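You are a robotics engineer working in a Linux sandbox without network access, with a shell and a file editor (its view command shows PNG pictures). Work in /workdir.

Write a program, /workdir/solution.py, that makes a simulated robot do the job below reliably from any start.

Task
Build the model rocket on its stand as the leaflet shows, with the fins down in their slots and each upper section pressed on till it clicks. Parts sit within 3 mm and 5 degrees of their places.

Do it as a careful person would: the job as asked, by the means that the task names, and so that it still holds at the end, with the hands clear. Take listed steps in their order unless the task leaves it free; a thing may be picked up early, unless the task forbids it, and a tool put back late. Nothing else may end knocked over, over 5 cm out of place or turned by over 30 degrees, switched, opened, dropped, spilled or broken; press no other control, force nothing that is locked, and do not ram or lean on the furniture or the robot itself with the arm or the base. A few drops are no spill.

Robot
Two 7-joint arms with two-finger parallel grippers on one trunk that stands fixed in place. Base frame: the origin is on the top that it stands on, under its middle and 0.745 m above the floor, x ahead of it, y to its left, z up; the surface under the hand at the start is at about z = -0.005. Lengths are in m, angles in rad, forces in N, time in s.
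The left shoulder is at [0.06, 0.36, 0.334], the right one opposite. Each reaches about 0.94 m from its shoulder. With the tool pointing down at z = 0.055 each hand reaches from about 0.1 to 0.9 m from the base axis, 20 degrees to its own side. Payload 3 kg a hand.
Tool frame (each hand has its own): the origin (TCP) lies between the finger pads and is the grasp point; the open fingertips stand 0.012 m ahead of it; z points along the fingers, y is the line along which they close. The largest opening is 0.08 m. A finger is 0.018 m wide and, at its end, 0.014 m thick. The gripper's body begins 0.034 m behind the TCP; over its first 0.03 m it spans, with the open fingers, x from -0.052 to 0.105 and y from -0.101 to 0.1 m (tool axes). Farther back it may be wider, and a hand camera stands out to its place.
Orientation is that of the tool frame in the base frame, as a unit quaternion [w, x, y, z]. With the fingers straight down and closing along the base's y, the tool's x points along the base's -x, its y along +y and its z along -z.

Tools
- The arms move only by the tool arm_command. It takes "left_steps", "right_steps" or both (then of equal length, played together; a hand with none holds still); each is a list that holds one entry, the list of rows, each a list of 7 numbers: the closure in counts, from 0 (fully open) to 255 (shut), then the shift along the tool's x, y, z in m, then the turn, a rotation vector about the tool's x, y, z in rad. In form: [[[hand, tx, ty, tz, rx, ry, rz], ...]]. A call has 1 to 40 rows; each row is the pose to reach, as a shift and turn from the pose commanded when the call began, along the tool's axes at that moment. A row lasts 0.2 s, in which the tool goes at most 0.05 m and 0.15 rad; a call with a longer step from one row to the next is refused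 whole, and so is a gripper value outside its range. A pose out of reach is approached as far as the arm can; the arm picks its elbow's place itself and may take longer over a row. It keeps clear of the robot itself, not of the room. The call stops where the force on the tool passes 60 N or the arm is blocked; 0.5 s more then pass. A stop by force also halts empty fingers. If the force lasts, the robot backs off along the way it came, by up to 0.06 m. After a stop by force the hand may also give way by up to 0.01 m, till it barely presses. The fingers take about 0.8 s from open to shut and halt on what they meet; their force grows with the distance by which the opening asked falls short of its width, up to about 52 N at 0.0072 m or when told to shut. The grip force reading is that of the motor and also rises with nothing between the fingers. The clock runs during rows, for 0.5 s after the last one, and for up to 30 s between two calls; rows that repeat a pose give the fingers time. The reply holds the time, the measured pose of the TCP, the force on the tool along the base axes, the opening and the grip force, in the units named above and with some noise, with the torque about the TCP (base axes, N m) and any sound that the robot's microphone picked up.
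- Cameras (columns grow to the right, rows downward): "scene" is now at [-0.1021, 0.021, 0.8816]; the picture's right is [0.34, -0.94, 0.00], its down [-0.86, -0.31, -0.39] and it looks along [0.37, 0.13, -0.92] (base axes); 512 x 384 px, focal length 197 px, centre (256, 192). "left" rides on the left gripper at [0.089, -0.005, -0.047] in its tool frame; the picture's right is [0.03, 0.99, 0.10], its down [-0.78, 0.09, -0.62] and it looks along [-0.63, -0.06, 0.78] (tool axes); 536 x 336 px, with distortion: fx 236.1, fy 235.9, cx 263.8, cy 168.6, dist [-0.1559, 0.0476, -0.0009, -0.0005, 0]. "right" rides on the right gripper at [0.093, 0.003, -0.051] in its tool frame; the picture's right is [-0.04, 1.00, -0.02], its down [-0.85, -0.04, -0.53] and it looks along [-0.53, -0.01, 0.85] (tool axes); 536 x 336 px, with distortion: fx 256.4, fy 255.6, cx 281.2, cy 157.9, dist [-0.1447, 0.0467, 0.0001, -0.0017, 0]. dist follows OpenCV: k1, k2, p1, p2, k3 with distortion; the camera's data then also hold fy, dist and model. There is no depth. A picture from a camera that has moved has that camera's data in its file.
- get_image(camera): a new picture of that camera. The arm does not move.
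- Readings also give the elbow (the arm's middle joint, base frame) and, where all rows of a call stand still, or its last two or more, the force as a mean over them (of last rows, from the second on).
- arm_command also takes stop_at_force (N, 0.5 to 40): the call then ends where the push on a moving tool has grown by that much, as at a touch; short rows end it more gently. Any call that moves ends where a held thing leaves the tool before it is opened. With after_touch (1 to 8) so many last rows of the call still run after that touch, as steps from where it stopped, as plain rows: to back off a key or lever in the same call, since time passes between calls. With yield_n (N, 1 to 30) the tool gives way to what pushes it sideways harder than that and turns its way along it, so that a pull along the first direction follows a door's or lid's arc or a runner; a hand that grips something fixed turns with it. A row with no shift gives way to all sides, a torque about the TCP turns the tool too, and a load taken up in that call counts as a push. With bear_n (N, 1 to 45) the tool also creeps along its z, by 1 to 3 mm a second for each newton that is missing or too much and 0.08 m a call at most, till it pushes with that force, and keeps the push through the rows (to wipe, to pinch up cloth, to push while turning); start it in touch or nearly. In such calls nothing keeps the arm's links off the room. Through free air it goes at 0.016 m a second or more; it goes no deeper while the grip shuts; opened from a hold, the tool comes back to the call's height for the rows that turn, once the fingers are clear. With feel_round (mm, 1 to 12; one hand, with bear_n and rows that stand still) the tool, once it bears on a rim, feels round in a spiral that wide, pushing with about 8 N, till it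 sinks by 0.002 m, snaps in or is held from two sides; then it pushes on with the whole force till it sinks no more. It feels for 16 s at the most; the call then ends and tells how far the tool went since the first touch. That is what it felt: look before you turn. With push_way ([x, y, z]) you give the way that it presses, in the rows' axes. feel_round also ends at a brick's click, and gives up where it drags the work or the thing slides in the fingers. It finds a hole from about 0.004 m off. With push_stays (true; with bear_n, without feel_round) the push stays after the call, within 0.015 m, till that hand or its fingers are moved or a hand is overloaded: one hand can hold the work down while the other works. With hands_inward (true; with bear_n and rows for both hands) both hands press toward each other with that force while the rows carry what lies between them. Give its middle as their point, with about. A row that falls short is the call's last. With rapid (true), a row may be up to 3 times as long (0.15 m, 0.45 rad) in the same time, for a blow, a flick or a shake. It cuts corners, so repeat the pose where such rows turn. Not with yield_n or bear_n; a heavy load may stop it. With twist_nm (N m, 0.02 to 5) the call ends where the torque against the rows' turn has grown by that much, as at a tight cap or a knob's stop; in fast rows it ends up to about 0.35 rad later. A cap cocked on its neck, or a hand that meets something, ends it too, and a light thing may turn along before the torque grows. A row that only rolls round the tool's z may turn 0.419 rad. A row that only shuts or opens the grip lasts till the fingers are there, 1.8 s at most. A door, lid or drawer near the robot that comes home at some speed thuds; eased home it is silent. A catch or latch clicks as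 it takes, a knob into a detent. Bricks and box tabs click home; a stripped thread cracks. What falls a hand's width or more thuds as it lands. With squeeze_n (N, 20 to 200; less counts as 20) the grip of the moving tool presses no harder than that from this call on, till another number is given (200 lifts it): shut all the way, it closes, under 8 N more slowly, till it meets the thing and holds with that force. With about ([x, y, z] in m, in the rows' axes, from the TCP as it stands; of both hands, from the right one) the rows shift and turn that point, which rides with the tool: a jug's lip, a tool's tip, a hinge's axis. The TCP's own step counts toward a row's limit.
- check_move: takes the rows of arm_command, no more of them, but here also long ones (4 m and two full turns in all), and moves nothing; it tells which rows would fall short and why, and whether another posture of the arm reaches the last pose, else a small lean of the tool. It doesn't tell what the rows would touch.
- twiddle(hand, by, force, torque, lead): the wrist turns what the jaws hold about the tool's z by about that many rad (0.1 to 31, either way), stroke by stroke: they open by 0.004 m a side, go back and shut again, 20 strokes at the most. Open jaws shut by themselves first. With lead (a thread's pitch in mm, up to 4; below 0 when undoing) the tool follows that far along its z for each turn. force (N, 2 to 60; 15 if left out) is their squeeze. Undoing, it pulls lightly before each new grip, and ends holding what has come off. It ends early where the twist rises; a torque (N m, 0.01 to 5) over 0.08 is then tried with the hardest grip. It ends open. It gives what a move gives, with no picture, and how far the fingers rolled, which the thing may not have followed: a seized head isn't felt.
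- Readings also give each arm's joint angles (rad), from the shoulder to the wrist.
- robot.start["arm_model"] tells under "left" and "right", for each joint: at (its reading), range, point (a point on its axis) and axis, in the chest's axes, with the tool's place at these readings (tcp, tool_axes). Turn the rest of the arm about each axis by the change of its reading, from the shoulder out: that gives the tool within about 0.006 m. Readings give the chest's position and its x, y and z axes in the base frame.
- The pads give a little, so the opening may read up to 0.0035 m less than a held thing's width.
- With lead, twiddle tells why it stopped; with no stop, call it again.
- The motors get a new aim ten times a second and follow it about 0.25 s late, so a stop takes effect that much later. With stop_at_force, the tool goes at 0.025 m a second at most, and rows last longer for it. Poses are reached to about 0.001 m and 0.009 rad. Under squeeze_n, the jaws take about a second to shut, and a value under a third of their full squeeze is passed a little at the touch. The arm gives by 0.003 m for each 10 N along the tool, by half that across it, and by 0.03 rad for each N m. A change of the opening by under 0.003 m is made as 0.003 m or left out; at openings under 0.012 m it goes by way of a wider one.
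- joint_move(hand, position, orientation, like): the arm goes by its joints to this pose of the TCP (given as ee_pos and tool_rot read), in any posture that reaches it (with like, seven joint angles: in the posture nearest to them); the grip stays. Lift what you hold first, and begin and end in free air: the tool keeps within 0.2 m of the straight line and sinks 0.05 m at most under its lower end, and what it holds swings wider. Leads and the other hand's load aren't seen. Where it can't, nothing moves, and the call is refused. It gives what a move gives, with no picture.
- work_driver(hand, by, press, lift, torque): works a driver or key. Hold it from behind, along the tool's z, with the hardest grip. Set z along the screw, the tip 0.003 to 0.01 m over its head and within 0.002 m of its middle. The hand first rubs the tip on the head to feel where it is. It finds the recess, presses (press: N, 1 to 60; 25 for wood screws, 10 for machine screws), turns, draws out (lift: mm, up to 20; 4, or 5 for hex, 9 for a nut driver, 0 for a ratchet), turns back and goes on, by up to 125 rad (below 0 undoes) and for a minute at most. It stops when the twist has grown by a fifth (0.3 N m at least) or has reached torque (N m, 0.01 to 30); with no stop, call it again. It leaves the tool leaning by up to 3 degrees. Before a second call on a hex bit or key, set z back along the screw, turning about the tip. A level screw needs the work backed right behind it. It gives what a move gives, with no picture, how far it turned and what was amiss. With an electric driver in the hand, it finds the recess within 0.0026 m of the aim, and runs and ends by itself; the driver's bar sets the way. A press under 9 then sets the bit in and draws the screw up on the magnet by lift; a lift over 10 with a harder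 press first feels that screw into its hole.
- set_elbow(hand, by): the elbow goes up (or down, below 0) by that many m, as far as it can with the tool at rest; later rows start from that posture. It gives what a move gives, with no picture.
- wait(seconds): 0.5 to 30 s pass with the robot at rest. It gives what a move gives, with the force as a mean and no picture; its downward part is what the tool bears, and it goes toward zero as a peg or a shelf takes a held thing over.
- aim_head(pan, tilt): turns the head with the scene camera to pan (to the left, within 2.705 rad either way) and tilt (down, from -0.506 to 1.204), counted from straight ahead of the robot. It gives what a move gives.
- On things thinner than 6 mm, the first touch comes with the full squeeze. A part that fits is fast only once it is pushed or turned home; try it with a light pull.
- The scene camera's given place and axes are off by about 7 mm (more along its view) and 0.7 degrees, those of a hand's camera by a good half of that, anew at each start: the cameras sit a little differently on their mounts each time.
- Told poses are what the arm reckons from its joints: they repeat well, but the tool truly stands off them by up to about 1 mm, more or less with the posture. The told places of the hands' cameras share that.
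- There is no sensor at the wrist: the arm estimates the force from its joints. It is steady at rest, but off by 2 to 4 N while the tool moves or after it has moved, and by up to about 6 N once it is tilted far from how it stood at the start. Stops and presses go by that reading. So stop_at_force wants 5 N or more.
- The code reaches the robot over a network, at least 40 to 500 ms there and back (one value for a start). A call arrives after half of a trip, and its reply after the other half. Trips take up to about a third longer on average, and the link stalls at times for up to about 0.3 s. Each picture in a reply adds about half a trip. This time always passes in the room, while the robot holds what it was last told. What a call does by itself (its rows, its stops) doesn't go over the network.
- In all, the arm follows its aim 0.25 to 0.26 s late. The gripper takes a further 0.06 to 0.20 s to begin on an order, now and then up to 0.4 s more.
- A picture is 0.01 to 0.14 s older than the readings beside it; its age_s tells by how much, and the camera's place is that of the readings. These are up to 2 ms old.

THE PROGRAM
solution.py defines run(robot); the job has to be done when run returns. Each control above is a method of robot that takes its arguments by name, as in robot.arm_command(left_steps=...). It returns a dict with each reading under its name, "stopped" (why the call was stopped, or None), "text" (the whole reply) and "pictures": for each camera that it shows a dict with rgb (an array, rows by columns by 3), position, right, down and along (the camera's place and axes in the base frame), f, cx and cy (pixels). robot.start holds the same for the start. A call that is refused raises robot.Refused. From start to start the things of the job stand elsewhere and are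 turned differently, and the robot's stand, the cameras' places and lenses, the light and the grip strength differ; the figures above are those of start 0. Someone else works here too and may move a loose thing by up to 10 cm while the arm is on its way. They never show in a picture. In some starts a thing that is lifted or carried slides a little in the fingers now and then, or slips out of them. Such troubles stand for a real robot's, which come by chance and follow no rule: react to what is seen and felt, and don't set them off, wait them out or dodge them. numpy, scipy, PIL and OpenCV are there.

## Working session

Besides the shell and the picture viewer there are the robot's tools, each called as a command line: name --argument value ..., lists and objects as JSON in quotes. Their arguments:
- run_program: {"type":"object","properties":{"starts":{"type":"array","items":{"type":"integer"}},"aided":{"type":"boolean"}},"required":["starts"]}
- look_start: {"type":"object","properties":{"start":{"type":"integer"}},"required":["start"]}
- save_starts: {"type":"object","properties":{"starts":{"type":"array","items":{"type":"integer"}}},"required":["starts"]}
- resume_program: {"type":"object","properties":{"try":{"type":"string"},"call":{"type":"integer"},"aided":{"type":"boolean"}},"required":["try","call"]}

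Start 0 reads:
time_s: 0.0
left_ee_pos: [0.4741, 0.2965, 0.3083]
left_tool_rot: [0.001, 0.001, 1.0, 0.001]
left_ft_force: [0.0, 0.0, 0.0]
left_wrist_torque: [0.0, 0.0, 0.0]
left_width: 0.0799
left_grasp_force: 0.1
left_joint angles: [0.045, -0.363, 0.103, 2.519, 0.042, 0.984, 0.117]
left_elbow: [0.0241, 0.3531, 0.6589]
right_ee_pos: [0.5395, -0.2286, 0.2664]
right_tool_rot: [0.0, 0.0, 1.0, 0.0]
right_ft_force: [0.0, 0.0, 0.0]
right_wrist_torque: [0.0, 0.0, 0.0]
right_width: 0.0799
right_grasp_force: 0.1
right_joint angles: [0.157, -0.068, 0.11, 2.33, 0.01, 0.88, 0.26]
right_elbow: [0.118, -0.342, 0.6551]
chest position: [-0.0001, 0.0002, 0.3341]
chest axes: [[1.0, 0.0, 0.0], [0.0, 1.0, 0.0], [0.0, 0.0, 1.0]]
head pan, tilt: [0.347, 1.166]
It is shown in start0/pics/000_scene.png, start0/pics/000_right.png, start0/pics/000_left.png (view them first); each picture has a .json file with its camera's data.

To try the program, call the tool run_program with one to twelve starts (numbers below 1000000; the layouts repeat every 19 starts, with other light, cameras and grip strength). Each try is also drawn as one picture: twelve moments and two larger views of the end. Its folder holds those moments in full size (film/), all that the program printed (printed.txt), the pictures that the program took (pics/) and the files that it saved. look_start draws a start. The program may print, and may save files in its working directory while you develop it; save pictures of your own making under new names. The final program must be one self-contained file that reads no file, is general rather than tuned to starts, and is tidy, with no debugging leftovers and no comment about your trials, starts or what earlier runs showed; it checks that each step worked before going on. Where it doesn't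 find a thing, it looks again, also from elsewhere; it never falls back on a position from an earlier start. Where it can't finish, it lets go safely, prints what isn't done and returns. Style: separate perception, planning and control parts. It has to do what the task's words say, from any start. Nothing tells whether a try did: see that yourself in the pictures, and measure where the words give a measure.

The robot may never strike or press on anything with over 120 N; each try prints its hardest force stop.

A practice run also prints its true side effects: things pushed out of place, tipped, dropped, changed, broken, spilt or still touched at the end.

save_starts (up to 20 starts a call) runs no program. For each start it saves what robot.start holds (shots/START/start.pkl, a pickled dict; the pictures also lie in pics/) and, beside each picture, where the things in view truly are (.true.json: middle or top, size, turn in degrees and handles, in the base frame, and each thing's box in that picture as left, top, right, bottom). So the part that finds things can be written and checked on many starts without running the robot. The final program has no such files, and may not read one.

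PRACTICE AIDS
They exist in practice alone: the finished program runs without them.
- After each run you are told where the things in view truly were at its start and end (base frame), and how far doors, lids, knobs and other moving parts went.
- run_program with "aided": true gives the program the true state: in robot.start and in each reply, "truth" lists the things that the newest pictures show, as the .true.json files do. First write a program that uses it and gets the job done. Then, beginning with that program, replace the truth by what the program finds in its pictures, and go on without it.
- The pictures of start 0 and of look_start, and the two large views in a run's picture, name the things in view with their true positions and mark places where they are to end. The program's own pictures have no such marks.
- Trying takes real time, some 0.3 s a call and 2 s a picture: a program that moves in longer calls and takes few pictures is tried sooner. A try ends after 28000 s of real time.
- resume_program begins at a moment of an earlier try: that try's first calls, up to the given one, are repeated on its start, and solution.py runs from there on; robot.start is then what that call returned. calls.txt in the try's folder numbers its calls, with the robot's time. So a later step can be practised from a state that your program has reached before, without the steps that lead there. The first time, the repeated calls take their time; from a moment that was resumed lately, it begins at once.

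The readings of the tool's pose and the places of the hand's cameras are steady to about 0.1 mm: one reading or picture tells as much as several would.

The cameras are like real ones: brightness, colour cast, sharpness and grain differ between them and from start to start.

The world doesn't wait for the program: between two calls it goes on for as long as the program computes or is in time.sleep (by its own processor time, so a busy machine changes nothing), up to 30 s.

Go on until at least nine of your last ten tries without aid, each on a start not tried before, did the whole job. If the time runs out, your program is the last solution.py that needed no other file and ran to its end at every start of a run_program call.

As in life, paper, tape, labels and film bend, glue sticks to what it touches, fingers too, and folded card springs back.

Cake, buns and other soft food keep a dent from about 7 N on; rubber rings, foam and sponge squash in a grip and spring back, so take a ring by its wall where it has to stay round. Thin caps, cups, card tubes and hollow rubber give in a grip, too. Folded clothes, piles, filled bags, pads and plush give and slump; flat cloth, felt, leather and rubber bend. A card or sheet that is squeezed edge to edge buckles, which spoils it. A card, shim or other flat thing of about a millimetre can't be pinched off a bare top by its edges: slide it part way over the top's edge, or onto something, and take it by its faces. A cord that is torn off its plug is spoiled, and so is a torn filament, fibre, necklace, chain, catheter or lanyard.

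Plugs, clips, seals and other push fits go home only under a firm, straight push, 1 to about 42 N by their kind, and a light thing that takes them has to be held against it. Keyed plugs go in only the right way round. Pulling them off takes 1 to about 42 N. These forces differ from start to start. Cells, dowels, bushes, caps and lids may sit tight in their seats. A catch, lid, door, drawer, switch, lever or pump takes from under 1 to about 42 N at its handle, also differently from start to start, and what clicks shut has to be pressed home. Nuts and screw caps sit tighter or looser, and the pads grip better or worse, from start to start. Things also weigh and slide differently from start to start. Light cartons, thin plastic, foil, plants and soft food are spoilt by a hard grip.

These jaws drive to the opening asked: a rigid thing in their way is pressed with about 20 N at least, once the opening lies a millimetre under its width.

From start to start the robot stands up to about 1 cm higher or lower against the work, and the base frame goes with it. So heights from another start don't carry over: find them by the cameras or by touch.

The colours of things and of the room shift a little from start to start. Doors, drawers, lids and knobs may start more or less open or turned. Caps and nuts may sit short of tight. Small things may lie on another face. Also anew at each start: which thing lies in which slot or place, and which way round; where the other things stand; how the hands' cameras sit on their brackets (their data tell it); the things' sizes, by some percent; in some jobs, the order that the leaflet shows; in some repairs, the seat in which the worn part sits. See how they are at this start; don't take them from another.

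```bash
cd /workdir; ls -laR . | head -50; cat start0/pics/*.json; nproc; python3 -c "import cv2, scipy, numpy; print(cv2.__version__, scipy.__version__, numpy.__version__)"
```

```text
.:
total 16
drwxr-xr-x  4 agent agent 4096 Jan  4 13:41 .
drwxr-xr-x 22 root  root  4096 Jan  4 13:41 ..
drwxr-xr-x  2 agent agent 4096 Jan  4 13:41 pics
drwxr-xr-x  3 agent agent 4096 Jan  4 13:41 start0

./pics:
total 8
drwxr-xr-x 2 agent agent 4096 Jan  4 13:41 .
drwxr-xr-x 4 agent agent 4096 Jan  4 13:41 ..

./start0:
total 12
drwxr-xr-x 3 agent agent 4096 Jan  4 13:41 .
drwxr-xr-x 4 agent agent 4096 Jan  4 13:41 ..
drwxr-xr-x 2 agent agent 4096 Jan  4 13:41 pics

./start0/pics:
total 888
drwxr-xr-x 2 agent agent   4096 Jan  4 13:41 .
drwxr-xr-x 3 agent agent   4096 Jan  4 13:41 ..
-rw-r--r-- 1 agent agent    279 Jan  1  1970 000_left.json
-rw-r--r-- 1 agent agent 300136 Jan  1  1970 000_left.png
-rw-r--r-- 1 agent agent    277 Jan  1  1970 000_right.json
-rw-r--r-- 1 agent agent 246621 Jan  1  1970 000_right.png
-rw-r--r-- 1 agent agent    197 Jan  1  1970 000_scene.json
-rw-r--r-- 1 agent agent 335446 Jan  1  1970 000_scene.png
{"position": [0.3857, 0.291, 0.3555], "right": [-0.0325, 0.9946, -0.0983], "down": [0.7761, 0.0872, 0.6246], "along": [0.6298, -0.0561, -0.7748], "f": 236.1, "cx": 263.8, "cy": 168.6, "fy": 235.9, "dist": [-0.1559, 0.0476, -0.0009, -0.0005, 0], "model": "radial", "age_s": 0.046}{"position": [0.4469, -0.225, 0.3171], "right": [0.0409, 0.999, 0.0182], "down": [0.8483, -0.0444, 0.5277], "along": [0.5279, -0.0062, -0.8492], "f": 256.4, "cx": 281.2, "cy": 157.9, "fy": 255.6, "dist": [-0.1447, 0.0467, 0.0001, -0.0017, 0], "model": "radial", "age_s": 0.033}{"position": [-0.1021, 0.021, 0.8816], "right": [0.341, -0.9401, 0.0], "down": [-0.8643, -0.3136, -0.3932], "along":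 [0.3696, 0.1341, -0.9195], "f": 196.8, "cx": 256.0, "cy": 192.0, "age_s": 0.016}2
4.12.0 1.16.1 2.3.5
```

View /workdir/start0/pics/000_scene.png

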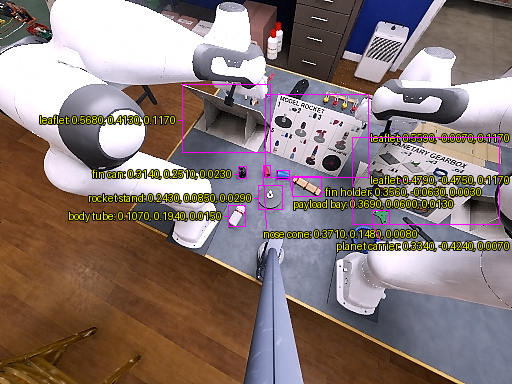

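View /workdir/start0/pics/000_right.png

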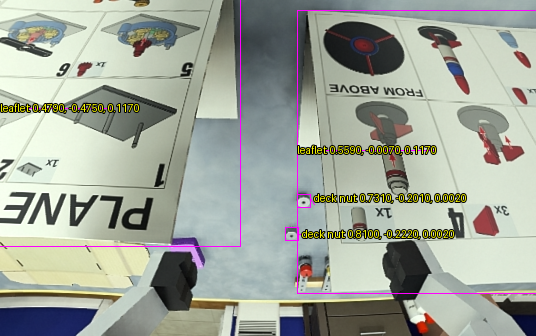

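View /workdir/start0/pics/000_left.png

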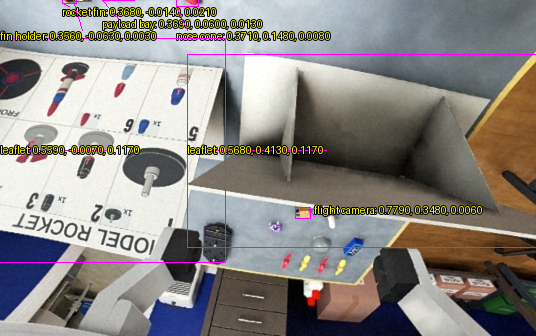

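save_starts --starts '[0,1,2,3,4,5,6,7,8,9,10,11,12,13,14,15,16,17,18,19]'

```text
shots/0: start.pkl, pics/000_scene.true.json, pics/000_right.true.json, pics/000_left.true.json
shots/1: start.pkl, pics/000_scene.true.json, pics/000_right.true.json, pics/000_left.true.json
shots/2: start.pkl, pics/000_scene.true.json, pics/000_right.true.json, pics/000_left.true.json
shots/3: start.pkl, pics/000_scene.true.json, pics/000_right.true.json, pics/000_left.true.json
shots/4: start.pkl, pics/000_scene.true.json, pics/000_right.true.json, pics/000_left.true.json
shots/5: start.pkl, pics/000_scene.true.json, pics/000_right.true.json, pics/000_left.true.json
shots/6: start.pkl, pics/000_scene.true.json, pics/000_right.true.json, pics/000_left.true.json
shots/7: start.pkl, pics/000_scene.true.json, pics/000_right.true.json, pics/000_left.true.json
shots/8: start.pkl, pics/000_scene.true.json, pics/000_right.true.json, pics/000_left.true.json
shots/9: start.pkl, pics/000_scene.true.json, pics/000_right.true.json, pics/000_left.true.json
shots/10: start.pkl, pics/000_scene.true.json, pics/000_right.true.json, pics/000_left.true.json
shots/11: start.pkl, pics/000_scene.true.json, pics/000_right.true.json, pics/000_left.true.json
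shots/12: start.pkl, pics/000_scene.true.json, pics/000_right.true.json, pics/000_left.true.json
shots/13: start.pkl, pics/000_scene.true.json, pics/000_right.true.json, pics/000_left.true.json
shots/14: start.pkl, pics/000_scene.true.json, pics/000_right.true.json, pics/000_left.true.json
shots/15: start.pkl, pics/000_scene.true.json, pics/000_right.true.json, pics/000_left.true.json
shots/16: start.pkl, pics/000_scene.true.json, pics/000_right.true.json, pics/000_left.true.json
shots/17: start.pkl, pics/000_scene.true.json, pics/000_right.true.json, pics/000_left.true.json
shots/18: start.pkl, pics/000_scene.true.json, pics/000_right.true.json, pics/000_left.true.json
shots/19: start.pkl, pics/000_scene.true.json, pics/000_right.true.json, pics/000_left.true.json
```

```bash
cd /workdir; ls shots/0 shots/0/pics; cat shots/0/pics/000_scene.true.json; echo; cat shots/0/pics/000_left.true.json; echo; python3 -c "
import pickle
d=pickle.load(open('shots/0/start.pkl','rb'))
for k,v in d.items():
    if k=='pictures':
        for c,p in v.items(): print(c,{a:(b if a!='rgb' else b.shape) for a,b in p.items()})
    else: print(k,repr(v))
"
```

```text
shots/0:
pics
start.pkl

shots/0/pics:
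000_left.json
000_left.png
000_left.true.json
000_right.json
000_right.png
000_right.true.json
000_scene.json
000_scene.png
000_scene.true.json
{"time_s": 0.0, "things": [{"name": "rocket stand", "centre": [0.243, 0.085, 0.029], "size": [0.115, 0.115, 0.069], "yaw": -99.0, "tilt": 0, "foot_top_z": [-0.005, 0.063], "box": [258, 185, 282, 209]}, {"name": "fin can", "centre": [0.314, 0.251, 0.023], "size": [0.04, 0.04, 0.056], "yaw": 119.0, "tilt": 0, "foot_top_z": [-0.005, 0.051], "box": [238, 166, 246, 178]}, {"name": "rocket fin", "centre": [0.368, -0.014, 0.021], "size": [0.048, 0.007, 0.038], "yaw": -15.0, "tilt": 0, "foot_top_z": [0.002, 0.041]}, {"name": "body tube", "centre": [0.107, 0.194, 0.015], "size": [0.04, 0.04, 0.093], "yaw": -9.0, "tilt": 90, "foot_top_z": [-0.005, 0.035], "box": [228, 205, 245, 226]}, {"name": "payload bay", "centre": [0.369, 0.06, 0.013], "size": [0.04, 0.04, 0.058], "yaw": -77.0, "tilt": 100, "foot_top_z": [-0.012, 0.038], "box": [276, 170, 289, 179]}, {"name": "nose cone", "centre": [0.371, 0.148, 0.008], "size": [0.031, 0.031, 0.063], "yaw": 31.0, "tilt": 94, "foot_top_z": [-0.009, 0.026], "box": [263, 165, 270, 177]}, {"name": "leaflet", "centre": [0.568, 0.413, 0.117], "size": [0.389, 0.178, 0.246], "yaw": 85.0, "tilt": 0, "foot_top_z": [-0.005, 0.24], "box": [182, 84, 270, 152]}, {"name": "leaflet", "centre": [0.559, -0.007, 0.117], "size": [0.389, 0.178, 0.246], "yaw": -94.0, "tilt": 0, "foot_top_z": [-0.005, 0.24], "box": [265, 94, 368, 177]}, {"name": "leaflet", "centre": [0.479, -0.475, 0.117], "size": [0.389, 0.178, 0.246], "yaw": -95.0, "tilt": 0, "foot_top_z": [-0.005, 0.24], "box": [352, 137, 499, 224]}, {"name": "deck nut", "centre": [0.731, -0.201, 0.002], "size": [0.021, 0.021, 0.015], "yaw": 125.0, "tilt": 0, "foot_top_z":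 [-0.005, 0.009]}, {"name": "fin holder", "centre": [0.356, -0.063, 0.003], "size": [0.139, 0.034, 0.017], "yaw": -105.0, "tilt": 0, "foot_top_z": [-0.005, 0.012], "box": [292, 176, 321, 196]}, {"name": "deck nut", "centre": [0.81, -0.222, 0.002], "size": [0.021, 0.021, 0.015], "yaw": 63.0, "tilt": 0, "foot_top_z": [-0.005, 0.009]}, {"name": "planet carrier", "centre": [0.334, -0.424, 0.007], "size": [0.07, 0.063, 0.025], "yaw": -124.0, "tilt": 0, "foot_top_z": [-0.005, 0.02], "box": [372, 210, 389, 224]}, {"name": "flight camera", "centre": [0.779, 0.348, 0.006], "size": [0.021, 0.03, 0.023], "yaw": 16.0, "tilt": 0, "foot_top_z": [-0.005, 0.017]}]}
{"time_s": 0.0, "things": [{"name": "rocket stand", "centre": [0.243, 0.085, 0.029], "size": [0.115, 0.115, 0.069], "yaw": -99.0, "tilt": 0, "foot_top_z": [-0.005, 0.063]}, {"name": "fin can", "centre": [0.314, 0.251, 0.023], "size": [0.04, 0.04, 0.056], "yaw": 119.0, "tilt": 0, "foot_top_z": [-0.005, 0.051]}, {"name": "rocket fin", "centre": [0.368, -0.014, 0.021], "size": [0.048, 0.007, 0.038], "yaw": -15.0, "tilt": 0, "foot_top_z": [0.002, 0.041], "box": [62, -2, 76, 3]}, {"name": "body tube", "centre": [0.107, 0.194, 0.015], "size": [0.04, 0.04, 0.093], "yaw": -9.0, "tilt": 90, "foot_top_z": [-0.005, 0.035]}, {"name": "payload bay", "centre": [0.369, 0.06, 0.013], "size": [0.04, 0.04, 0.058], "yaw": -77.0, "tilt": 100, "foot_top_z": [-0.012, 0.038], "box": [102, -5, 134, 0]}, {"name": "nose cone", "centre": [0.371, 0.148, 0.008], "size": [0.031, 0.031, 0.063], "yaw": 31.0, "tilt": 94, "foot_top_z": [-0.009, 0.026], "box": [176, -9, 198, 6]}, {"name": "leaflet", "centre": [0.568, 0.413, 0.117], "size": [0.389, 0.178, 0.246], "yaw": 85.0, "tilt": 0, "foot_top_z": [-0.005, 0.24], "box": [187, 54, 540, 247]}, {"name": "leaflet",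 "centre": [0.559, -0.007, 0.117], "size": [0.389, 0.178, 0.246], "yaw": -94.0, "tilt": 0, "foot_top_z": [-0.005, 0.24], "box": [-15, 38, 225, 262]}, {"name": "leaflet", "centre": [0.479, -0.475, 0.117], "size": [0.389, 0.178, 0.246], "yaw": -95.0, "tilt": 0, "foot_top_z": [-0.005, 0.24]}, {"name": "deck nut", "centre": [0.731, -0.201, 0.002], "size": [0.021, 0.021, 0.015], "yaw": 125.0, "tilt": 0, "foot_top_z": [-0.005, 0.009]}, {"name": "fin holder", "centre": [0.356, -0.063, 0.003], "size": [0.139, 0.034, 0.017], "yaw": -105.0, "tilt": 0, "foot_top_z": [-0.005, 0.012], "box": [73, -3, 91, 1]}, {"name": "deck nut", "centre": [0.81, -0.222, 0.002], "size": [0.021, 0.021, 0.015], "yaw": 63.0, "tilt": 0, "foot_top_z": [-0.005, 0.009]}, {"name": "planet carrier", "centre": [0.334, -0.424, 0.007], "size": [0.07, 0.063, 0.025], "yaw": -124.0, "tilt": 0, "foot_top_z": [-0.005, 0.02]}, {"name": "flight camera", "centre": [0.779, 0.348, 0.006], "size": [0.021, 0.03, 0.023], "yaw": 16.0, "tilt": 0, "foot_top_z": [-0.005, 0.017], "box": [295, 207, 310, 218]}]}
stopped None
text 'time_s: 0.0\nleft_ee_pos: [0.4741, 0.2965, 0.3083]\nleft_tool_rot: [0.001, 0.001, 1.0, 0.001]\nleft_ft_force: [0.0, 0.0, 0.0]\nleft_wrist_torque: [0.0, 0.0, 0.0]\nleft_width: 0.0799\nleft_grasp_force: 0.1\nleft_joint angles: [0.045, -0.363, 0.103, 2.519, 0.042, 0.984, 0.117]\nleft_elbow: [0.0241, 0.3531, 0.6589]\nright_ee_pos: [0.5395, -0.2286, 0.2664]\nright_tool_rot: [0.0, 0.0, 1.0, 0.0]\nright_ft_force: [0.0, 0.0, 0.0]\nright_wrist_torque: [0.0, 0.0, 0.0]\nright_width: 0.0799\nright_grasp_force: 0.1\nright_joint angles: [0.157, -0.068, 0.11, 2.33, 0.01, 0.88, 0.26]\nright_elbow: [0.118, -0.342, 0.6551]\nchest position: [-0.0001, 0.0002, 0.3341]\nchest axes: [[1.0, 0.0, 0.0], [0.0, 1.0, 0.0], [0.0, 0.0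, 1.0]]\nhead pan, tilt: [0.347, 1.166]'
time_s 0.0
left_ee_pos [0.4741, 0.2965, 0.3083]
left_tool_rot [0.001, 0.001, 1.0, 0.001]
left_ft_force [0.0, 0.0, 0.0]
left_wrist_torque [0.0, 0.0, 0.0]
left_width 0.0799
left_grasp_force 0.1
left_joint angles [0.045, -0.363, 0.103, 2.519, 0.042, 0.984, 0.117]
left_elbow [0.0241, 0.3531, 0.6589]
right_ee_pos [0.5395, -0.2286, 0.2664]
right_tool_rot [0.0, 0.0, 1.0, 0.0]
right_ft_force [0.0, 0.0, 0.0]
right_wrist_torque [0.0, 0.0, 0.0]
right_width 0.0799
right_grasp_force 0.1
right_joint angles [0.157, -0.068, 0.11, 2.33, 0.01, 0.88, 0.26]
right_elbow [0.118, -0.342, 0.6551]
chest position [-0.0001, 0.0002, 0.3341]
chest axes [[1.0, 0.0, 0.0], [0.0, 1.0, 0.0], [0.0, 0.0, 1.0]]
head pan, tilt [0.347, 1.166]
scene {'position': array([-0.1021,  0.021 ,  0.8816]), 'right': array([ 0.341 , -0.9401,  0.    ]), 'down': array([-0.8643, -0.3136, -0.3932]), 'along': array([ 0.3696,  0.1341, -0.9195]), 'f': 196.8, 'cx': 256.0, 'cy': 192.0, 'age_s': 0.016, 'rgb': (384, 512, 3)}
right {'position': array([ 0.4469, -0.225 ,  0.3171]), 'right': array([0.0409, 0.999 , 0.0182]), 'down': array([ 0.8483, -0.0444,  0.5277]), 'along': array([ 0.5279, -0.0062, -0.8492]), 'f': 256.4, 'cx': 281.2, 'cy': 157.9, 'fy': 255.6, 'dist': array([-1.447e-01,  4.670e-02,  1.000e-04, -1.700e-03,  0.000e+00]), 'model': 'radial', 'age_s': 0.033, 'rgb': (336, 536, 3)}
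left {'position': array([0.3857, 0.291 , 0.3555]), 'right': array([-0.0325,  0.9946, -0.0983]), 'down': array([0.7761, 0.0872, 0.6246]), 'along': array([ 0.6298, -0.0561, -0.7748]), 'f': 236.1, 'cx': 263.8, 'cy': 168.6, 'fy': 235.9, 'dist': array([-0.1559,  0.0476, -0.0009, -0.0005,  0.    ]), 'model': 'radial', 'age_s': 0.046, 'rgb': (336, 536, 3)}
arm_model {'left': {'at': [0.04485, -0.3639, 0.1035, 2.51816, 0.04241, 0.98506, 0.11694], 'range': [[-2.86234, 2.86234], [-1.72788, 1.72788], [-2.86234, 2.86234], [0.10472, 3.03687], [-2.86234, 2.86234], [-0.57596, 3.12414], [-3.64774, 2.07694]], 'point': [[0.06, 0.36, 0.0], [0.06, 0.36, 0.0], [-0.0523, 0.365, 0.2953], [0.0239, 0.3531, 0.3246], [0.3866, 0.3067, 0.1813], [0.3866, 0.3067, 0.1813], [0.4741, 0.2964, 0.0743]], 'axis': [[0.0, 0.0, -1.0], [0.0448, 0.999, 0.0], [0.3555, -0.0159, -0.9345], [0.1411, 0.9893, 0.0368], [-0.8281, 0.0975, 0.5521], [0.1179, 0.993, 0.0014], [-0.001, -0.0013, 1.0]], 'slides': [False, False, False, False, False, False, False], 'tcp': [0.4742, 0.2966, -0.0257], 'tool_axes': [[-1.0, 0.0013, -0.001], [0.0013, 1.0, 0.0013], [0.001, 0.0013, -1.0]]}, 'right': {'at': [0.15691, -0.06842, 0.10961, 2.33054, 0.0103, 0.87895, 0.26005], 'range': [[-2.86234, 2.86234], [-1.72788, 1.72788], [-2.86234, 2.86234], [0.10472, 3.03687], [-2.86234, 2.86234], [-0.57596, 3.12414], [-3.64774, 2.07694]], 'point': [[0.06, -0.36, 0.0], [0.06, -0.36, 0.0], [0.0387, -0.3634, 0.3153], [0.1181, -0.3417, 0.3209], [0.4545, -0.2513, 0.1395], [0.4545, -0.2513, 0.1395], [0.5396, -0.2287, 0.0325]], 'axis': [[0.0, 0.0, 1.0], [-0.1562, 0.9877, 0.0], [-0.0675, -0.0107, 0.9977], [-0.2631, 0.9648, -0.0075], [0.7442, 0.198, -0.6379], [-0.2567, 0.9665, 0.0005], [0.0, 0.0005, -1.0]], 'slides': [False, False, False, False, False, False, False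], 'tcp': [0.5396, -0.2286, -0.0675], 'tool_axes': [[-1.0, 0.0004, 0.0], [0.0004, 1.0, 0.0005], [0.0, 0.0005, -1.0]]}}
```

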